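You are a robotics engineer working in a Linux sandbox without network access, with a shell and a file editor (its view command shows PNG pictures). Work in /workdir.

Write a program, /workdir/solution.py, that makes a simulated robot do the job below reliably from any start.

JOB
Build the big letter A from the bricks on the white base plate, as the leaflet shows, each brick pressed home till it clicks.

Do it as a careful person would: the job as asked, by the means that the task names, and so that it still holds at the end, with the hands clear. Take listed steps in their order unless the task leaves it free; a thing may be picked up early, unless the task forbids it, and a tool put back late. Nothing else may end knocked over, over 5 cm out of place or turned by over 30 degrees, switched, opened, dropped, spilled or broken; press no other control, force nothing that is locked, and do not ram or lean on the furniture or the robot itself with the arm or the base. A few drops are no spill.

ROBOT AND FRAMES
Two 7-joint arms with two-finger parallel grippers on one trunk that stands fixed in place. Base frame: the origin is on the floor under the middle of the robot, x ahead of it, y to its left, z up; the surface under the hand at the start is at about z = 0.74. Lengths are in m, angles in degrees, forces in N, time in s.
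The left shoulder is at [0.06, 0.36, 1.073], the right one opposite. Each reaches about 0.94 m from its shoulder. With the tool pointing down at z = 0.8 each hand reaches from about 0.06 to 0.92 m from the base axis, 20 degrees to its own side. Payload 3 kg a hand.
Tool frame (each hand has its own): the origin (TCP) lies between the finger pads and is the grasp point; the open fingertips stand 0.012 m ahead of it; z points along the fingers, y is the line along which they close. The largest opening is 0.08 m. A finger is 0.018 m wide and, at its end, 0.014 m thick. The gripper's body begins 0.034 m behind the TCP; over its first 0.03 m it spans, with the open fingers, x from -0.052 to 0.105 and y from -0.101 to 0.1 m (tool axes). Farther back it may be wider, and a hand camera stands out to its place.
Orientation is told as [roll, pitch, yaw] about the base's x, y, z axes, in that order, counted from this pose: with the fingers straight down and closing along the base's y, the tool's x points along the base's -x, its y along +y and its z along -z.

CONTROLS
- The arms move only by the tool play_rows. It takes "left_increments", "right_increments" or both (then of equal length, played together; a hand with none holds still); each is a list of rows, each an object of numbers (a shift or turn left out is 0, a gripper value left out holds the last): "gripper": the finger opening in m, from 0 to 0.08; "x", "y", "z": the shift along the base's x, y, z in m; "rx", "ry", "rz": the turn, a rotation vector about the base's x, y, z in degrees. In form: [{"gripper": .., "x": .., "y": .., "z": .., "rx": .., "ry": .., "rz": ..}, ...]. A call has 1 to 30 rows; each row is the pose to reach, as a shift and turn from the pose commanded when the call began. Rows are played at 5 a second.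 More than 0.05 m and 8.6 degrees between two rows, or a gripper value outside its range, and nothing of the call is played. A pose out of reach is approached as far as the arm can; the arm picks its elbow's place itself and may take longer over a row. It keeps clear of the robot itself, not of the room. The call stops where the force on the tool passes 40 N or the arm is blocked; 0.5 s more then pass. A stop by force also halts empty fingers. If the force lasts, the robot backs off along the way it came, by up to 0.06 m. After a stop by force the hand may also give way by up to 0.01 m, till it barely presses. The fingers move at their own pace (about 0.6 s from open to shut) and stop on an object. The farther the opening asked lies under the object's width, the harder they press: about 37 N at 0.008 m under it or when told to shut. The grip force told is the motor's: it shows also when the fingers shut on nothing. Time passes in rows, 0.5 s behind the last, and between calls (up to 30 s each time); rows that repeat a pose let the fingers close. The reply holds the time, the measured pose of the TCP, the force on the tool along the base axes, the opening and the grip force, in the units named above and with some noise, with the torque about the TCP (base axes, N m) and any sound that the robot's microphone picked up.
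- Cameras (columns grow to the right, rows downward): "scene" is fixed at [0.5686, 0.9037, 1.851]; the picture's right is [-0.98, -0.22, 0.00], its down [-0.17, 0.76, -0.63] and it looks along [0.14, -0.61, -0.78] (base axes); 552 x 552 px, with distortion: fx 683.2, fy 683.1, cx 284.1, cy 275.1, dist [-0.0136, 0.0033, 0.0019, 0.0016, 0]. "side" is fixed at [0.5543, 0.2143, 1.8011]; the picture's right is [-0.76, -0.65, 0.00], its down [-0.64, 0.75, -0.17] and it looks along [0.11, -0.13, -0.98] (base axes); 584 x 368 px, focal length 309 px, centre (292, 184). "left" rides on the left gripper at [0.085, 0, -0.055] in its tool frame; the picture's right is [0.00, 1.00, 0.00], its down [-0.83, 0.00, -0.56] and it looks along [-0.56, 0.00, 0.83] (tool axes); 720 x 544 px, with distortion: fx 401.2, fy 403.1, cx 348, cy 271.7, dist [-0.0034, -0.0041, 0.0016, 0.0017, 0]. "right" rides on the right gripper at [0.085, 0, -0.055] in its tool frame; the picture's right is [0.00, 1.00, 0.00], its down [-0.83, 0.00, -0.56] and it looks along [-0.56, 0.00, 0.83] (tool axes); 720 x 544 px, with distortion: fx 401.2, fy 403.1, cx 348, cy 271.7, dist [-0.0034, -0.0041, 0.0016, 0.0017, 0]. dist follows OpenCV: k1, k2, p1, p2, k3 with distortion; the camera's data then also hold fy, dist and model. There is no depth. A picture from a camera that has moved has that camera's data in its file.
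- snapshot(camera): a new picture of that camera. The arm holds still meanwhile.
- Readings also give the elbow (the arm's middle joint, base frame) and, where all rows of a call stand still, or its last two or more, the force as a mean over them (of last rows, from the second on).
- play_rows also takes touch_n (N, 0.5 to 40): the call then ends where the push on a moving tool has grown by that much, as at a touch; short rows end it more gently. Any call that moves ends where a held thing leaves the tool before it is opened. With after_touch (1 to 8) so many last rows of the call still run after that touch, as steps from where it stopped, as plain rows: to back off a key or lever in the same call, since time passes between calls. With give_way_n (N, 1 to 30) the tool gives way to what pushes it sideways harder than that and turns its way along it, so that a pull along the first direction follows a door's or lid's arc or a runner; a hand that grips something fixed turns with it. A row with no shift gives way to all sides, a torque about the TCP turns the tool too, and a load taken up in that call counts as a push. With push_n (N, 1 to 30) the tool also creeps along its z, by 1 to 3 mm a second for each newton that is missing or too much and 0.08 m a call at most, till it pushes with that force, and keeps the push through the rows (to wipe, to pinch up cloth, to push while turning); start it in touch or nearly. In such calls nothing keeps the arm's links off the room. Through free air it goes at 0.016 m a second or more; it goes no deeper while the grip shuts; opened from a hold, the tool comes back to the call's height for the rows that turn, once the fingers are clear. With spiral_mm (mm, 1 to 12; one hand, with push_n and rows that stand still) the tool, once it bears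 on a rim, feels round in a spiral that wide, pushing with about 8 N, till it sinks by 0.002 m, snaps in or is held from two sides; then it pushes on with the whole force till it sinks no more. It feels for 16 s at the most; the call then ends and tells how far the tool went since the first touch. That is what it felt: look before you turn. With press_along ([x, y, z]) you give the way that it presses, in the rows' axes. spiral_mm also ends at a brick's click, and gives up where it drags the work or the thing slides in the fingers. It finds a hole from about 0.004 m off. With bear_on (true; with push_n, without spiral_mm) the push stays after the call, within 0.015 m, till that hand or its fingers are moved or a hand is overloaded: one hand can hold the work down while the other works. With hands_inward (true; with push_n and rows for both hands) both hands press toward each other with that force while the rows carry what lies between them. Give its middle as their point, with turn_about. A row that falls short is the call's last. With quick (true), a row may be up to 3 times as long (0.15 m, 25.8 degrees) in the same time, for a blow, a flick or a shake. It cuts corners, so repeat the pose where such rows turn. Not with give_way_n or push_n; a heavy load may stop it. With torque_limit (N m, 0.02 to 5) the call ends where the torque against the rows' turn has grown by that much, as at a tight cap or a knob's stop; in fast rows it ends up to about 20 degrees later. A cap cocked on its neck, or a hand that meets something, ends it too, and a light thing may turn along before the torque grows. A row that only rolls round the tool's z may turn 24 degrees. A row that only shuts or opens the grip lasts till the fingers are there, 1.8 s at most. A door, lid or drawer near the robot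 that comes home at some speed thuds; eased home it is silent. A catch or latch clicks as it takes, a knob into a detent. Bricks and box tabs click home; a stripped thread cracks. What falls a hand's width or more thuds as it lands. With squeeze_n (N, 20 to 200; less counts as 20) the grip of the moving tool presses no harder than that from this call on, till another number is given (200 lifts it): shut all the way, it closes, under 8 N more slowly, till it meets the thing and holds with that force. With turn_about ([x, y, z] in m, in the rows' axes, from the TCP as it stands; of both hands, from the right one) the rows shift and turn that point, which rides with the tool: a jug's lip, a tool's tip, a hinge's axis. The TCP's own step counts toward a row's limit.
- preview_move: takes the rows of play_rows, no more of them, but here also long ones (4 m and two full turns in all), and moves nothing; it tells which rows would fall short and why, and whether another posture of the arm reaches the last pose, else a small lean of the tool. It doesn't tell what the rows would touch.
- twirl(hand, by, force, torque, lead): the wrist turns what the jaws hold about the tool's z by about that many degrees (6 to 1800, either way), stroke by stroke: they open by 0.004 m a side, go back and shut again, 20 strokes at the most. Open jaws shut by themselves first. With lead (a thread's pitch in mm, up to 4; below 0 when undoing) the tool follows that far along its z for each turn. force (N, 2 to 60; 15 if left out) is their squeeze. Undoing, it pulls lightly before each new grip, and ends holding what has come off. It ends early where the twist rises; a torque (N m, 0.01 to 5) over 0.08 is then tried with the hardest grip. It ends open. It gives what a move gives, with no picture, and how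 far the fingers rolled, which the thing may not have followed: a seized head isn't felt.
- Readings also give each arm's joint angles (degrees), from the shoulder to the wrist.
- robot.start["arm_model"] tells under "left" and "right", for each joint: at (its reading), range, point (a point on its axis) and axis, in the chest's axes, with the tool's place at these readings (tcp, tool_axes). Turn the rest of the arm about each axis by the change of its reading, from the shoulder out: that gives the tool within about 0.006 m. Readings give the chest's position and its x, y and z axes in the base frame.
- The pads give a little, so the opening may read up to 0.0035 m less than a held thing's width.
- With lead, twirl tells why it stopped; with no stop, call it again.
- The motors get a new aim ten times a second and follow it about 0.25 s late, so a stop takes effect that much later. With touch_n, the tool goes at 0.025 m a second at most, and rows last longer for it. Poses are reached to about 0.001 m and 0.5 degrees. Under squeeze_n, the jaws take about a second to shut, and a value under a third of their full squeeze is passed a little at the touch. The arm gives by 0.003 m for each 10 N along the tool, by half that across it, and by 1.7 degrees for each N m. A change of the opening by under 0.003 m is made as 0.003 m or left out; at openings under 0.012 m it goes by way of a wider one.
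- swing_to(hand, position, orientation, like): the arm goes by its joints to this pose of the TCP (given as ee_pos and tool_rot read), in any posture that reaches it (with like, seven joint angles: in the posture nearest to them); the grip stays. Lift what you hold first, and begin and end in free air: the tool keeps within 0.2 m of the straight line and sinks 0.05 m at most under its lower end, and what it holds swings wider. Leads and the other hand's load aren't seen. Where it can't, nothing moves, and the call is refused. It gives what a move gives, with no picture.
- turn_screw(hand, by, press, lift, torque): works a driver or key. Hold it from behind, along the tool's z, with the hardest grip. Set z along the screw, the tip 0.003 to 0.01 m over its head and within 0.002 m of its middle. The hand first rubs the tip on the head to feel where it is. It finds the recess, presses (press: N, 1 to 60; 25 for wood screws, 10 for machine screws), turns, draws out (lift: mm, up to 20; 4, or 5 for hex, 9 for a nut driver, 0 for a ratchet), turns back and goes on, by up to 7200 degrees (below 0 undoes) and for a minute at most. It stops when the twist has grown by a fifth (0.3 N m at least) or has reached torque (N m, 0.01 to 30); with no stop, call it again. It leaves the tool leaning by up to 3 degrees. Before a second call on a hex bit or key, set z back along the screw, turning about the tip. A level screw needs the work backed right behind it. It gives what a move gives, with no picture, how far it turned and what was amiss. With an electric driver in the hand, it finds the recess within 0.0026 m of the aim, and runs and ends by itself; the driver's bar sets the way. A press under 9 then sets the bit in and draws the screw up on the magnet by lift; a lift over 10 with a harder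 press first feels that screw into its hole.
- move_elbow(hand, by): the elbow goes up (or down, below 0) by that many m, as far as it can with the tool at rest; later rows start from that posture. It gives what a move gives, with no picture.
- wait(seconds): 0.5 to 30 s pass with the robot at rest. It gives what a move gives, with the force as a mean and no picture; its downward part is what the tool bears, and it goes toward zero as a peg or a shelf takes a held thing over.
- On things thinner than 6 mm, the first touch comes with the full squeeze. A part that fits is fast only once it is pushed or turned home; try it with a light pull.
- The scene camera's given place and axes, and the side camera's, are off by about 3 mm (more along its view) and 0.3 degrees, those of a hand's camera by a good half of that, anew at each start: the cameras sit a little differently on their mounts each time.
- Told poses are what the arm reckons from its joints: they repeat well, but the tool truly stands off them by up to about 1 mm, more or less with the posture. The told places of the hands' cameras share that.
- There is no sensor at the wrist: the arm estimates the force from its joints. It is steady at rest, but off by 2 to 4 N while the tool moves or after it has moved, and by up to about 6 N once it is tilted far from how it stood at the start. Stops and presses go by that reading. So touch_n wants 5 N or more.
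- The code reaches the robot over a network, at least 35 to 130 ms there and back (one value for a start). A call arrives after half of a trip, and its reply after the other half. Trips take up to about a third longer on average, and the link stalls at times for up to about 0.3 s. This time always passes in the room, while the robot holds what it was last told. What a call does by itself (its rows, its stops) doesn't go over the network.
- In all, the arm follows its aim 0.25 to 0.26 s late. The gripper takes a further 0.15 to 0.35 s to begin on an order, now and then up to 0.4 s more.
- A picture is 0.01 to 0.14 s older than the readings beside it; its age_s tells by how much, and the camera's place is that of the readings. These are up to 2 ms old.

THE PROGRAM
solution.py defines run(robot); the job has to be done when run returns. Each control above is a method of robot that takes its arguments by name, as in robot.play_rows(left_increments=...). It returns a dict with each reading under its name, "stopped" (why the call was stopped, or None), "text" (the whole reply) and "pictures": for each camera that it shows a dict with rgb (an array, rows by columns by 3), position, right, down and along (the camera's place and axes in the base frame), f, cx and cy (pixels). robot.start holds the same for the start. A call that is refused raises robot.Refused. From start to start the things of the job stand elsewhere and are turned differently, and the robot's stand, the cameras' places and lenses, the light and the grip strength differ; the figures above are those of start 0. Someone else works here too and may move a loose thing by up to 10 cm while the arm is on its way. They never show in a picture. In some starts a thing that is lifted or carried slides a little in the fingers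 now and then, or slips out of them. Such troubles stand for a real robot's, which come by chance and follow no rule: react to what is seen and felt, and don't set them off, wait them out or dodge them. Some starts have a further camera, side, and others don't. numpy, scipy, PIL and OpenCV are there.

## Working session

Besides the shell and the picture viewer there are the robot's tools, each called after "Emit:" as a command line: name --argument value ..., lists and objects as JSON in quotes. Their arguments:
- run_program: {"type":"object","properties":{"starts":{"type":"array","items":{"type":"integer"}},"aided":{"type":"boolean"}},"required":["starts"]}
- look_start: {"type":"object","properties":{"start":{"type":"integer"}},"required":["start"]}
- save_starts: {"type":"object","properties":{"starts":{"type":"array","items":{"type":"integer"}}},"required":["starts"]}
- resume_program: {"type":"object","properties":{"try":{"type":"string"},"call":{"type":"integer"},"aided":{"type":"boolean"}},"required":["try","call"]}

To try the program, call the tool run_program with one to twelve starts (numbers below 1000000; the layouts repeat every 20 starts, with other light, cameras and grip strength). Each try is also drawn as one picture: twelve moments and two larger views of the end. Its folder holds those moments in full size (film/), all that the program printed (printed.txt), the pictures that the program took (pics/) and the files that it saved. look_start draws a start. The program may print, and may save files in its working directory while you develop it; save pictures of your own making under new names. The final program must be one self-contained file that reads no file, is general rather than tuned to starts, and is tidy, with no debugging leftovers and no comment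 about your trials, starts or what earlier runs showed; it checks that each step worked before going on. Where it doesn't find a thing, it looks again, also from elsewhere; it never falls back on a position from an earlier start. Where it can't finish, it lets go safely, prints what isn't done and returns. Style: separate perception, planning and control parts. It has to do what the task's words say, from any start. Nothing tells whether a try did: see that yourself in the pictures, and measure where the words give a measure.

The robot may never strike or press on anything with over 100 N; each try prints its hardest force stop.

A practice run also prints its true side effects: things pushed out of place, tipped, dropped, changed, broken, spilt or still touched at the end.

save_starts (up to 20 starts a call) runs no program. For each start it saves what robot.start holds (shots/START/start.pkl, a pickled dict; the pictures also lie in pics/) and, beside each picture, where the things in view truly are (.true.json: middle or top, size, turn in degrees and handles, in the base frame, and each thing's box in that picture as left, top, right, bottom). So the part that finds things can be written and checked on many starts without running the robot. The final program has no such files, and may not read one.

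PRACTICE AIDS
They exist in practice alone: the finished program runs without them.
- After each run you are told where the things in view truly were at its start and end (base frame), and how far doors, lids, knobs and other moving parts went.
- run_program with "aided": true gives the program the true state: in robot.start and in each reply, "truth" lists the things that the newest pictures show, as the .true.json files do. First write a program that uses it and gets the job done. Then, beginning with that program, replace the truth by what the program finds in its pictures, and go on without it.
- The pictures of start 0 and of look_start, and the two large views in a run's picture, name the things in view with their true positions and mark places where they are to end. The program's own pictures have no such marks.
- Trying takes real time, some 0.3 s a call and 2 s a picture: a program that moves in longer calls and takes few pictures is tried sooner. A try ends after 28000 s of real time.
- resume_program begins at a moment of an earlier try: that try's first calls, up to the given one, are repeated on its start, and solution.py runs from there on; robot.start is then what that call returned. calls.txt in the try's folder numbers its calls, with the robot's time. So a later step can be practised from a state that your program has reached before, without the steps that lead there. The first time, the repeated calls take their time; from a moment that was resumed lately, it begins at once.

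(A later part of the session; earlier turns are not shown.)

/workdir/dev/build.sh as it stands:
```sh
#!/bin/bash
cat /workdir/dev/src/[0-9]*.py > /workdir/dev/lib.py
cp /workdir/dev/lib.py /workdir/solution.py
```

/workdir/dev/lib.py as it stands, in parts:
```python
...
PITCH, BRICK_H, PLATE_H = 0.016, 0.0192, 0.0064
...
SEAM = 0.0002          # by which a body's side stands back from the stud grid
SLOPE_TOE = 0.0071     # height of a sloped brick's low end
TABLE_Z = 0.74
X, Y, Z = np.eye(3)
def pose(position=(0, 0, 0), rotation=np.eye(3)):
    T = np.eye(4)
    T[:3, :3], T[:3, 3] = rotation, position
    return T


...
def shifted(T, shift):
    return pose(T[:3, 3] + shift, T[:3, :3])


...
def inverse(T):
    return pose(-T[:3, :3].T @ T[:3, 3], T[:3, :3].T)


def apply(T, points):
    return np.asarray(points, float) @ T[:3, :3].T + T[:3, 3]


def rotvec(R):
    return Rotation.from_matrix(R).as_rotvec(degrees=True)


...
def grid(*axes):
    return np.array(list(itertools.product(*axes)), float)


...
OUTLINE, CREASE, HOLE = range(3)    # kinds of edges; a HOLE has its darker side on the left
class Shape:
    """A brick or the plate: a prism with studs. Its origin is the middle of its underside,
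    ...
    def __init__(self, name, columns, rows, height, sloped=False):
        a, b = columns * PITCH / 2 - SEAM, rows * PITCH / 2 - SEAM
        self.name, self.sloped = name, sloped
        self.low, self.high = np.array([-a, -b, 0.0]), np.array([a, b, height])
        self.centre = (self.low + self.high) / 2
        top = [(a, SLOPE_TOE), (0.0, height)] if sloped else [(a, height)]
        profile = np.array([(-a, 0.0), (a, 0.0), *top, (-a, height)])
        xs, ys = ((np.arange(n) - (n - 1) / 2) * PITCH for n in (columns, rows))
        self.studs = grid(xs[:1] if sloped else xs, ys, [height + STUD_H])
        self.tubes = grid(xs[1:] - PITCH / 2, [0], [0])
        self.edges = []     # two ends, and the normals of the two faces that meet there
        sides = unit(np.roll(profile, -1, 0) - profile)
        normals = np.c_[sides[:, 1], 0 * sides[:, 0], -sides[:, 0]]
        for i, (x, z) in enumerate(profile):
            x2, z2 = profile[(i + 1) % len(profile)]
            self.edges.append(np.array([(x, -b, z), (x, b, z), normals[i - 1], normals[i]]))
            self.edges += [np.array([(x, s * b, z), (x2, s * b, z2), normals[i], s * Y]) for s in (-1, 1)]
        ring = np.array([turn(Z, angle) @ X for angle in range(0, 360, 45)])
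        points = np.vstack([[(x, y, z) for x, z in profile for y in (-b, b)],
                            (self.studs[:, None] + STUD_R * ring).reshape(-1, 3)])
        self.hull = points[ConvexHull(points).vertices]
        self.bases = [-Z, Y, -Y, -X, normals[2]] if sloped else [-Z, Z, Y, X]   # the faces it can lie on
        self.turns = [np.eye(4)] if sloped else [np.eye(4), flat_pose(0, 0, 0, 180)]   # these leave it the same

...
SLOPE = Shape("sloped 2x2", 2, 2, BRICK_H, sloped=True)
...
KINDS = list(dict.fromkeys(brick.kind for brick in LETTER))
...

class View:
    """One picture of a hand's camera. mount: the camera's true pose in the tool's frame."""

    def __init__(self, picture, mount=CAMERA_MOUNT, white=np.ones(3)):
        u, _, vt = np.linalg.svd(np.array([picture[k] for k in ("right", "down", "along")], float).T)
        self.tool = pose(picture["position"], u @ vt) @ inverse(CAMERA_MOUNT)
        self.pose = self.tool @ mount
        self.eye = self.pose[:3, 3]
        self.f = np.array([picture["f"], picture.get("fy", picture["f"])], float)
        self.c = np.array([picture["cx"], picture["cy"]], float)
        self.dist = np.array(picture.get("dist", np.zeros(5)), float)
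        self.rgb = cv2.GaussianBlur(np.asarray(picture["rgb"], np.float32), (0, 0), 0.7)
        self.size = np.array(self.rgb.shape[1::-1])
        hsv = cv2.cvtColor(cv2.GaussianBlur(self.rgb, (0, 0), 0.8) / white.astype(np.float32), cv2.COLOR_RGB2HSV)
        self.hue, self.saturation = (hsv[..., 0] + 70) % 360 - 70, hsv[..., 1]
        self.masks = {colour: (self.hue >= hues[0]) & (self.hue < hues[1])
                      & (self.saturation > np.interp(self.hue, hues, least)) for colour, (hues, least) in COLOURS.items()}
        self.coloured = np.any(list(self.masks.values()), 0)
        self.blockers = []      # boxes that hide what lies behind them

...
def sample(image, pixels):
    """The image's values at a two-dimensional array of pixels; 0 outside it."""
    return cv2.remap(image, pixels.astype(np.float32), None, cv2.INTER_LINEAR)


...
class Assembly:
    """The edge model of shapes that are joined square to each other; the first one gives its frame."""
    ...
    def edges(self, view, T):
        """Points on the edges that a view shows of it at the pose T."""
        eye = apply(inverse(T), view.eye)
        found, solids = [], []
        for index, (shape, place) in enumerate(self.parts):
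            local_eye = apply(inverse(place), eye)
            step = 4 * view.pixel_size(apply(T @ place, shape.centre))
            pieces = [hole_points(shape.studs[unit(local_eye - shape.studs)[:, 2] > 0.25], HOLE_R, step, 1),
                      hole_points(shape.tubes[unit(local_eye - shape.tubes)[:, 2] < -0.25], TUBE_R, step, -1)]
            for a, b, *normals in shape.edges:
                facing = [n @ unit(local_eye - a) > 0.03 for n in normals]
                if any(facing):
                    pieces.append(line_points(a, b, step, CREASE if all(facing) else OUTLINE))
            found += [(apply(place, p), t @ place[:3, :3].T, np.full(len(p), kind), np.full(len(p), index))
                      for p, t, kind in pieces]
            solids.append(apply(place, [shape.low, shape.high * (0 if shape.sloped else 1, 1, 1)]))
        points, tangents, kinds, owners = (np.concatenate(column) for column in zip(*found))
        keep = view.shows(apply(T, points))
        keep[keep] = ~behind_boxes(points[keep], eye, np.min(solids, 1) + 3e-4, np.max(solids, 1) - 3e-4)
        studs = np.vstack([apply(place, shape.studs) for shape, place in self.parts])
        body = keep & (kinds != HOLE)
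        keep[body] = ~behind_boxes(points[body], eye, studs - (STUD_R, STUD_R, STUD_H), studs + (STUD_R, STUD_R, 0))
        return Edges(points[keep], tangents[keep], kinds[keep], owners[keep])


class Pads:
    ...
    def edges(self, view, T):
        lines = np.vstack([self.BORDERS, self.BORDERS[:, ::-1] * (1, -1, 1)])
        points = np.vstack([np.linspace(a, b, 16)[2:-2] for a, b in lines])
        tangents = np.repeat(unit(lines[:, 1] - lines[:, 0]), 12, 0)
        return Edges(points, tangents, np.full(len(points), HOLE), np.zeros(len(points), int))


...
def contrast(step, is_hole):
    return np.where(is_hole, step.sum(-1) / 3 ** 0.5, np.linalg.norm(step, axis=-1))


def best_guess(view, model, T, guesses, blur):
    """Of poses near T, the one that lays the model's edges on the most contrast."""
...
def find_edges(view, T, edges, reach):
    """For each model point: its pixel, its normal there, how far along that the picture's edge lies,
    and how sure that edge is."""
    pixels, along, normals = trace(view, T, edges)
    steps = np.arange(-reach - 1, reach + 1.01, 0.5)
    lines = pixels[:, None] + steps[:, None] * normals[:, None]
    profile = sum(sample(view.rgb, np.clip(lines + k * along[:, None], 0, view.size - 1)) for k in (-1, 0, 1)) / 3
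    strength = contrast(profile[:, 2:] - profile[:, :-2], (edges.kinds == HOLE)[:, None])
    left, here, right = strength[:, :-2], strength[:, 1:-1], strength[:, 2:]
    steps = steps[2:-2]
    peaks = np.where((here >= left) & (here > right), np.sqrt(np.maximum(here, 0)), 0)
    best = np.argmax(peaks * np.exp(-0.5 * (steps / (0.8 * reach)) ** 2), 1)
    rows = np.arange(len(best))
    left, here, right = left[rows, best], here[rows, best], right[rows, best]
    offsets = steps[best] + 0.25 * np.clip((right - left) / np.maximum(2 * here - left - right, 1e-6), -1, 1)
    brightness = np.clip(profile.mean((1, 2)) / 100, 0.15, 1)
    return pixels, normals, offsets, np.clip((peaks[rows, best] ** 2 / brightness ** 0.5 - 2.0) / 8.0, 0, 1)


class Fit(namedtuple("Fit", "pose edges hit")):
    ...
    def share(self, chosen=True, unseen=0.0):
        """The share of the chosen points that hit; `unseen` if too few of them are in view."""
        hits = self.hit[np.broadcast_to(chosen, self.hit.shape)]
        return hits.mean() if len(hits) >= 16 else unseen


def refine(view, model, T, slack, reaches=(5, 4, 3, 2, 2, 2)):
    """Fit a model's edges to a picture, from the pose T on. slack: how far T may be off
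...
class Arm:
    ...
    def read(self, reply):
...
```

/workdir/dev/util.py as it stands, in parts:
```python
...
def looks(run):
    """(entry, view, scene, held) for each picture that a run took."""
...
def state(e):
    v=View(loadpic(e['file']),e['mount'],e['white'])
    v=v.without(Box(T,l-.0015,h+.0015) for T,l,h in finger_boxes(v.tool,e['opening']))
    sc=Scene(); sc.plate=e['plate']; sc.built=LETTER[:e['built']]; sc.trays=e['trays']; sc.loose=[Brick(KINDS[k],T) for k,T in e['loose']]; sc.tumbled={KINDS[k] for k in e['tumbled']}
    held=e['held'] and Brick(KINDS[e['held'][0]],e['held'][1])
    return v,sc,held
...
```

View /workdir/dev/a.png

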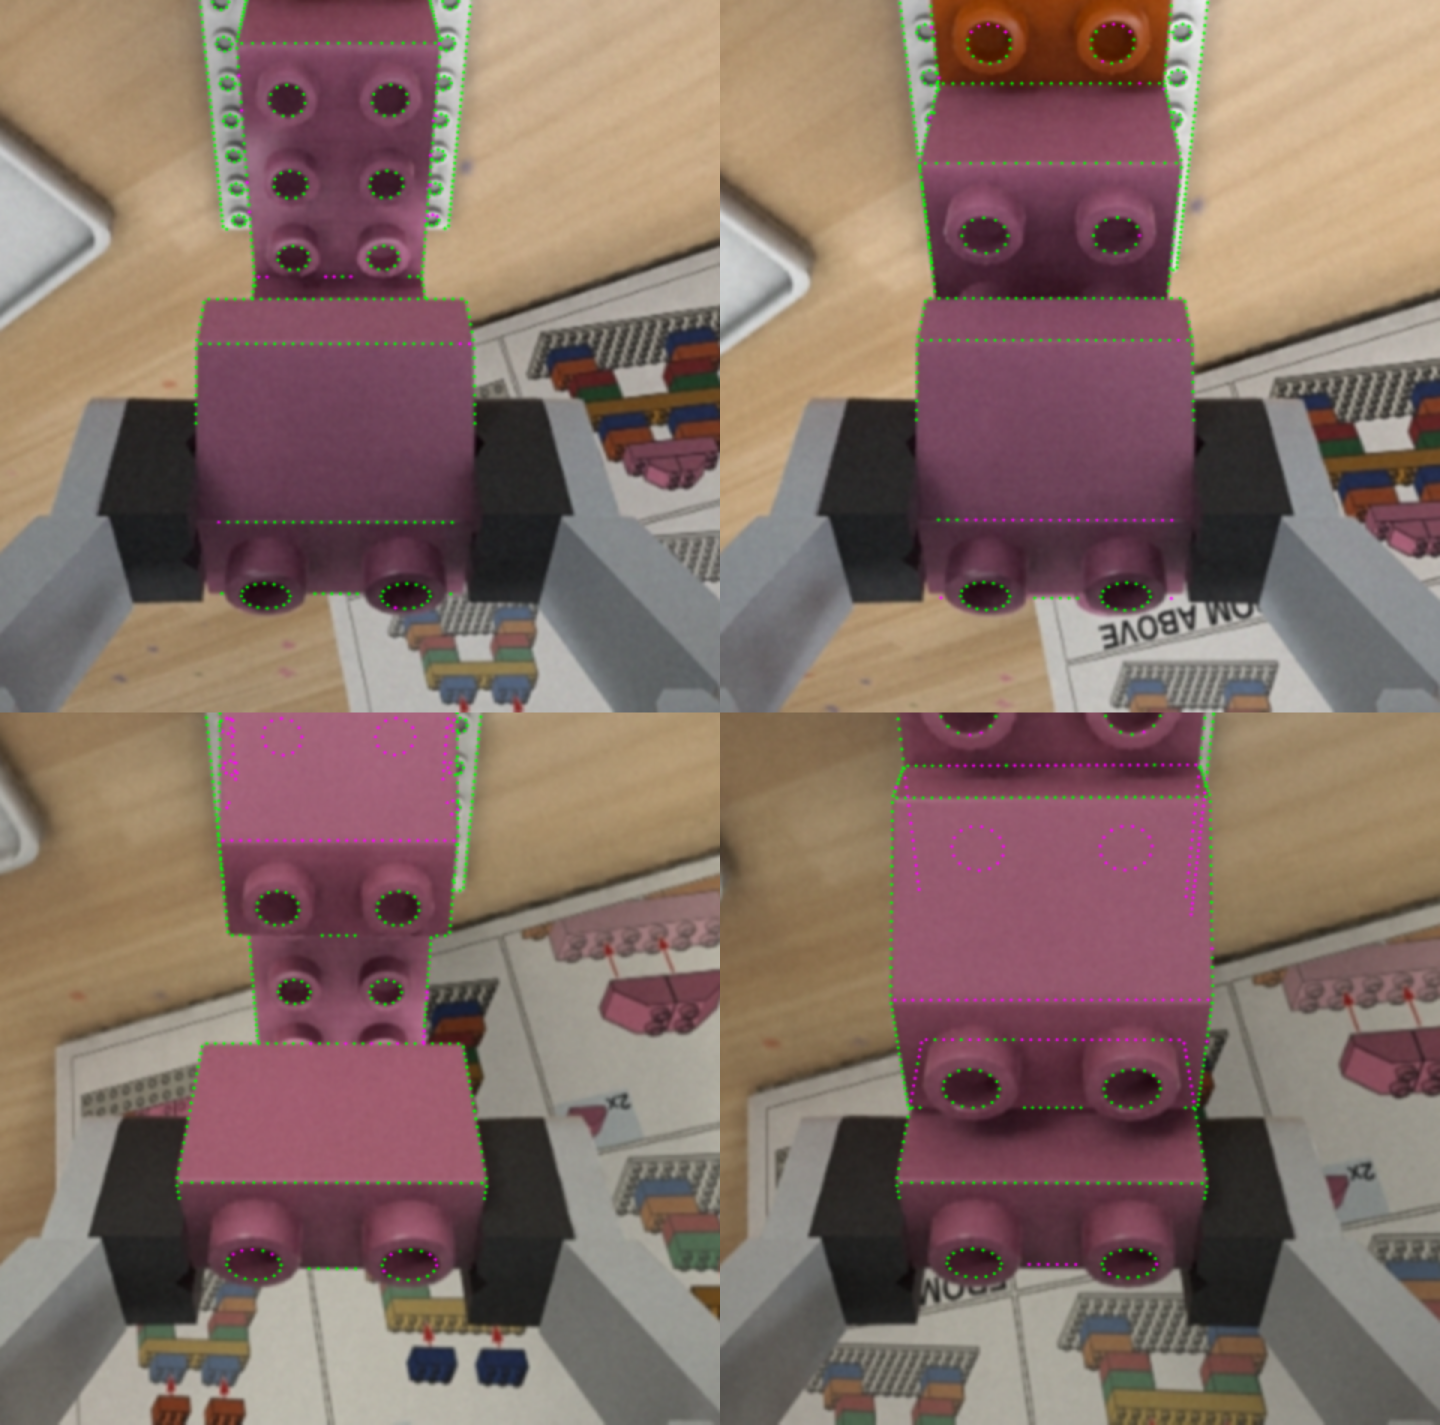

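```bash
cd /workdir/dev; export OMP_NUM_THREADS=1 OPENBLAS_NUM_THREADS=1; grep -h SLID ../runs/021_*/notes.txt ../runs/018_*/printed.txt | cut -c1-90 | tr '\n' ';' | tr -s ' ' | cut -c1-1800; echo; python - <<'EOF'
import re
def sub(path, old, new, count=1):
    s = open(path).read()
    assert s.count(old) >= 1, (path, old)
    open(path, "w").write(s.replace(old, new, count))
G, V = "src/10_geo.py", "src/20_view.py"
sub(G, "SLOPE_TOE = 0.0071     # height of a sloped brick's low end", "SLOPE_TOE = 0.0071     # height of a sloped brick's low end\nSLOPE_CREST = 0.0       # where it begins to fall")
sub(G, "(0.0, height)] if sloped", "(SLOPE_CREST, height)] if sloped")
sub(G, '''        self.edges = []     # two ends''', '''        self.blocks = [(self.low, np.array([x, b, z])) for x, z in np.linspace(top[0], top[-1], 5 if sloped else 1)]
        self.edges = []     # two ends''')
sub(V, "solids.append(apply(place, [shape.low, shape.high * (0 if shape.sloped else 1, 1, 1)]))", "solids += [apply(place, block) for block in shape.blocks]")
# gamma-linear edge finding
sub(V, '''        self.size = np.array(self.rgb.shape[1::-1])
''', '''        self.light = cv2.GaussianBlur(np.asarray(picture["rgb"], np.float32) ** GAMMA, (0, 0), 0.7)
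        self.size = np.array(self.rgb.shape[1::-1])
''')
sub(V, '''

class View:''', '''GAMMA = 2.0     # blur mixes amounts of light, so edges are located in the pixel values raised to this power


class View:''')
sub(V, '''    profile = sum(sample(view.rgb, np.clip(lines + k * along[:, None], 0, view.size - 1)) for k in (-1, 0, 1)) / 3
    strength = contrast(profile[:, 2:] - profile[:, :-2], (edges.kinds == HOLE)[:, None])
''', '''    light = sum(sample(view.light, np.clip(lines + k * along[:, None], 0, view.size - 1)) for k in (-1, 0, 1)) / 3
    level = np.maximum(np.mean(light ** (1 / GAMMA), (1, 2)), 10)
    strength = contrast(light[:, 2:] - light[:, :-2], (edges.kinds == HOLE)[:, None])
    strength /= GAMMA * level[:, None] ** (GAMMA - 1)
''')
sub(V, "brightness = np.clip(profile.mean((1, 2)) / 100, 0.15, 1)", "brightness = np.clip(level / 100, 0.15, 1)")
EOF
./build.sh; cat > t18.py <<'EOF'
from util import *
import lib,t15
S=[]
for run in t15.RUNS:
    for e in looks(run):
        if e['by']=='hover' and e['held'] and KINDS[e['held'][0]].shape is SLOPE:
            v,sc,held=state(e); S.append((run[-2:],v,held))
def test(crest,toe,verbose=False):
    lib.SLOPE_CREST,lib.SLOPE_TOE=crest,toe; sh=Shape('s',2,2,BRICK_H,True); out=[]
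    for n,v,held in S:
        m=Assembly(sh); T=v.tool@held.pose; sh_=grid(np.arange(-.003,.0031,.001),np.arange(-.003,.0031,.001))
        T=best_guess(v,m,T,[shifted(T,a*v.tool[:3,0]+b*v.tool[:3,2]) for a,b in sh_],4)
        f=refine(v,m,T,[.003]*3+[2]*3,(6,4,3,2,2,2)); h=inverse(v.tool)@f.pose
        off=find_edges(v,f.pose,f.edges,2)
        out.append(np.r_[np.sign(held.pose[0,0]),(h-held.pose)[:3,3]*1000,rotvec(h[:3,:3]@held.pose[:3,:3].T)[1],f.share(),np.mean(np.minimum(off[2]**2,1))**.5])
    out=np.array(out)
    for s in(1,-1):
        o=out[out[:,0]==s]; print(f'crest {crest*1000:.2f} toe {toe*1000:.2f} side {s:2} n {len(o)} med',np.median(o[:,1:-1],0),'rms %.3f'%o[:,-1].mean(),'swivel sd %.2f'%(1.48*np.median(abs(o[:,4]-np.median(o[:,4])))))
for crest in(-.0006,-.0003,0,.0003):
    for toe in (.0064,.0068,.0071): test(crest,toe)
EOF
timeout 500 python t18.py
```

```text
[357] SLID 1.7 [-1.7 -0.2 -0.1] [0.1 0. 0.1];[385] SLID 1.8 [ 0.7 -0. -1. ] [-0.5 1.6 -0.1];[46] SLID 1.8 [ 1.2 -0. -1. ] [-0.1 0.6 0.1];[92] SLID 2.9 [-0.6 -0. 2.5] [0.3 0.4 0.1];[210] SLID 4.2 [0.1 0. 4.2] [0. 0. 0.1];[262] SLID 3.1 [-0.2 -0.1 2.9] [-0.1 0.2 0. ];[72] SLID 3.4 [0.1 0. 3.3] [-0.1 -0.1 -0. ];[122] SLID 3.2 [-0.1 0. 1.9] [-0.1 -2.9 0. ];[333] SLID 3.7 [ 0.4 -0.1 3.6] [ 0.2 -0.1 -0.1];[95] SLID 1.8 [ 1. -0.1 -1. ] [0. 0.7 0.1];[416] SLID 1.6 [ 1.1 -0.1 -0.9] [0.2 0.1 0.1];[26] SLID 1.7 [ 1. -0.1 -1.1] [-0.1 0.4 -0.1];[452] SLID 1.7 [ 0.6 -0. -1. ] [-0.3 1.5 -0.2];[433] SLID 1.5 [ 0.2 0.1 -1.1] [-0.7 -0.6 -0.7];[684] SLID 2.5 [-0.5 -0.1 2. ] [0.4 0.7 0.2];[384] SLID 1.6 [-0.4 0. -1.1] [0.2 0.4 0.1];[409] SLID 1.5 [-0.7 0.1 -0.3] [ 1. -1.9 0.1];[288] SLID 2.0 [-0. -0.1 1.8] [-0. 0.5 0. ];

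crest -0.60 toe 6.40 side  1 n 7 med [ 0.23 -0.01 -0.6   0.56  0.76] rms 0.581 swivel sd 0.48
crest -0.60 toe 6.40 side -1 n 18 med [ 0.33 -0.03 -0.62  0.43  0.88] rms 0.458 swivel sd 0.37
crest -0.60 toe 6.80 side  1 n 7 med [ 0.17 -0.01 -0.54  0.36  0.89] rms 0.452 swivel sd 0.13
crest -0.60 toe 6.80 side -1 n 18 med [ 0.33 -0.03 -0.62  0.43  0.88] rms 0.454 swivel sd 0.37
crest -0.60 toe 7.10 side  1 n 7 med [ 0.08 -0.06 -0.53  0.12  0.91] rms 0.452 swivel sd 0.95
crest -0.60 toe 7.10 side -1 n 18 med [ 0.33 -0.03 -0.58  0.43  0.88] rms 0.454 swivel sd 0.37
crest -0.30 toe 6.40 side  1 n 7 med [ 0.41  0.01 -0.74  1.17  0.83] rms 0.550 swivel sd 0.26
crest -0.30 toe 6.40 side -1 n 18 med [ 0.37 -0.03 -0.71  0.33  0.92] rms 0.438 swivel sd 0.41
crest -0.30 toe 6.80 side  1 n 7 med [ 0.2  -0.01 -0.72  0.93  0.92] rms 0.414 swivel sd 0.28
crest -0.30 toe 6.80 side -1 n 18 med [ 0.37 -0.03 -0.71  0.33  0.92] rms 0.433 swivel sd 0.41
crest -0.30 toe 7.10 side  1 n 7 med [ 0.14 -0.   -0.77  0.65  0.89] rms 0.437 swivel sd 0.69
crest -0.30 toe 7.10 side -1 n 18 med [ 0.37 -0.03 -0.67  0.33  0.92] rms 0.433 swivel sd 0.41
crest 0.00 toe 6.40 side  1 n 7 med [ 0.54 -0.01 -0.97  1.51  0.88] rms 0.504 swivel sd 0.73
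crest 0.00 toe 6.40 side -1 n 18 med [ 0.33 -0.03 -0.57  0.37  0.93] rms 0.411 swivel sd 0.33
crest 0.00 toe 6.80 side  1 n 7 med [ 0.36  0.04 -0.89  1.24  0.94] rms 0.452 swivel sd 0.52
crest 0.00 toe 6.80 side -1 n 18 med [ 0.33 -0.03 -0.57  0.37  0.93] rms 0.410 swivel sd 0.33
crest 0.00 toe 7.10 side  1 n 7 med [ 0.16  0.03 -0.99  0.41  0.86] rms 0.467 swivel sd 1.29
crest 0.00 toe 7.10 side -1 n 18 med [ 0.33 -0.03 -0.55  0.37  0.93] rms 0.410 swivel sd 0.33
crest 0.30 toe 6.40 side  1 n 7 med [ 0.63  0.01 -1.16  1.9   0.87] rms 0.502 swivel sd 0.44
crest 0.30 toe 6.40 side -1 n 18 med [ 0.27 -0.03 -0.44  0.6   0.94] rms 0.425 swivel sd 0.29
crest 0.30 toe 6.80 side  1 n 7 med [ 0.33  0.07 -0.81  1.1   0.82] rms 0.510 swivel sd 0.81
crest 0.30 toe 6.80 side -1 n 18 med [ 0.27 -0.03 -0.44  0.6   0.94] rms 0.418 swivel sd 0.29
crest 0.30 toe 7.10 side  1 n 7 med [ 0.16  0.04 -1.11  0.63  0.84] rms 0.514 swivel sd 1.00
crest 0.30 toe 7.10 side -1 n 18 med [ 0.27 -0.03 -0.44  0.6   0.94] rms 0.416 swivel sd 0.29
```

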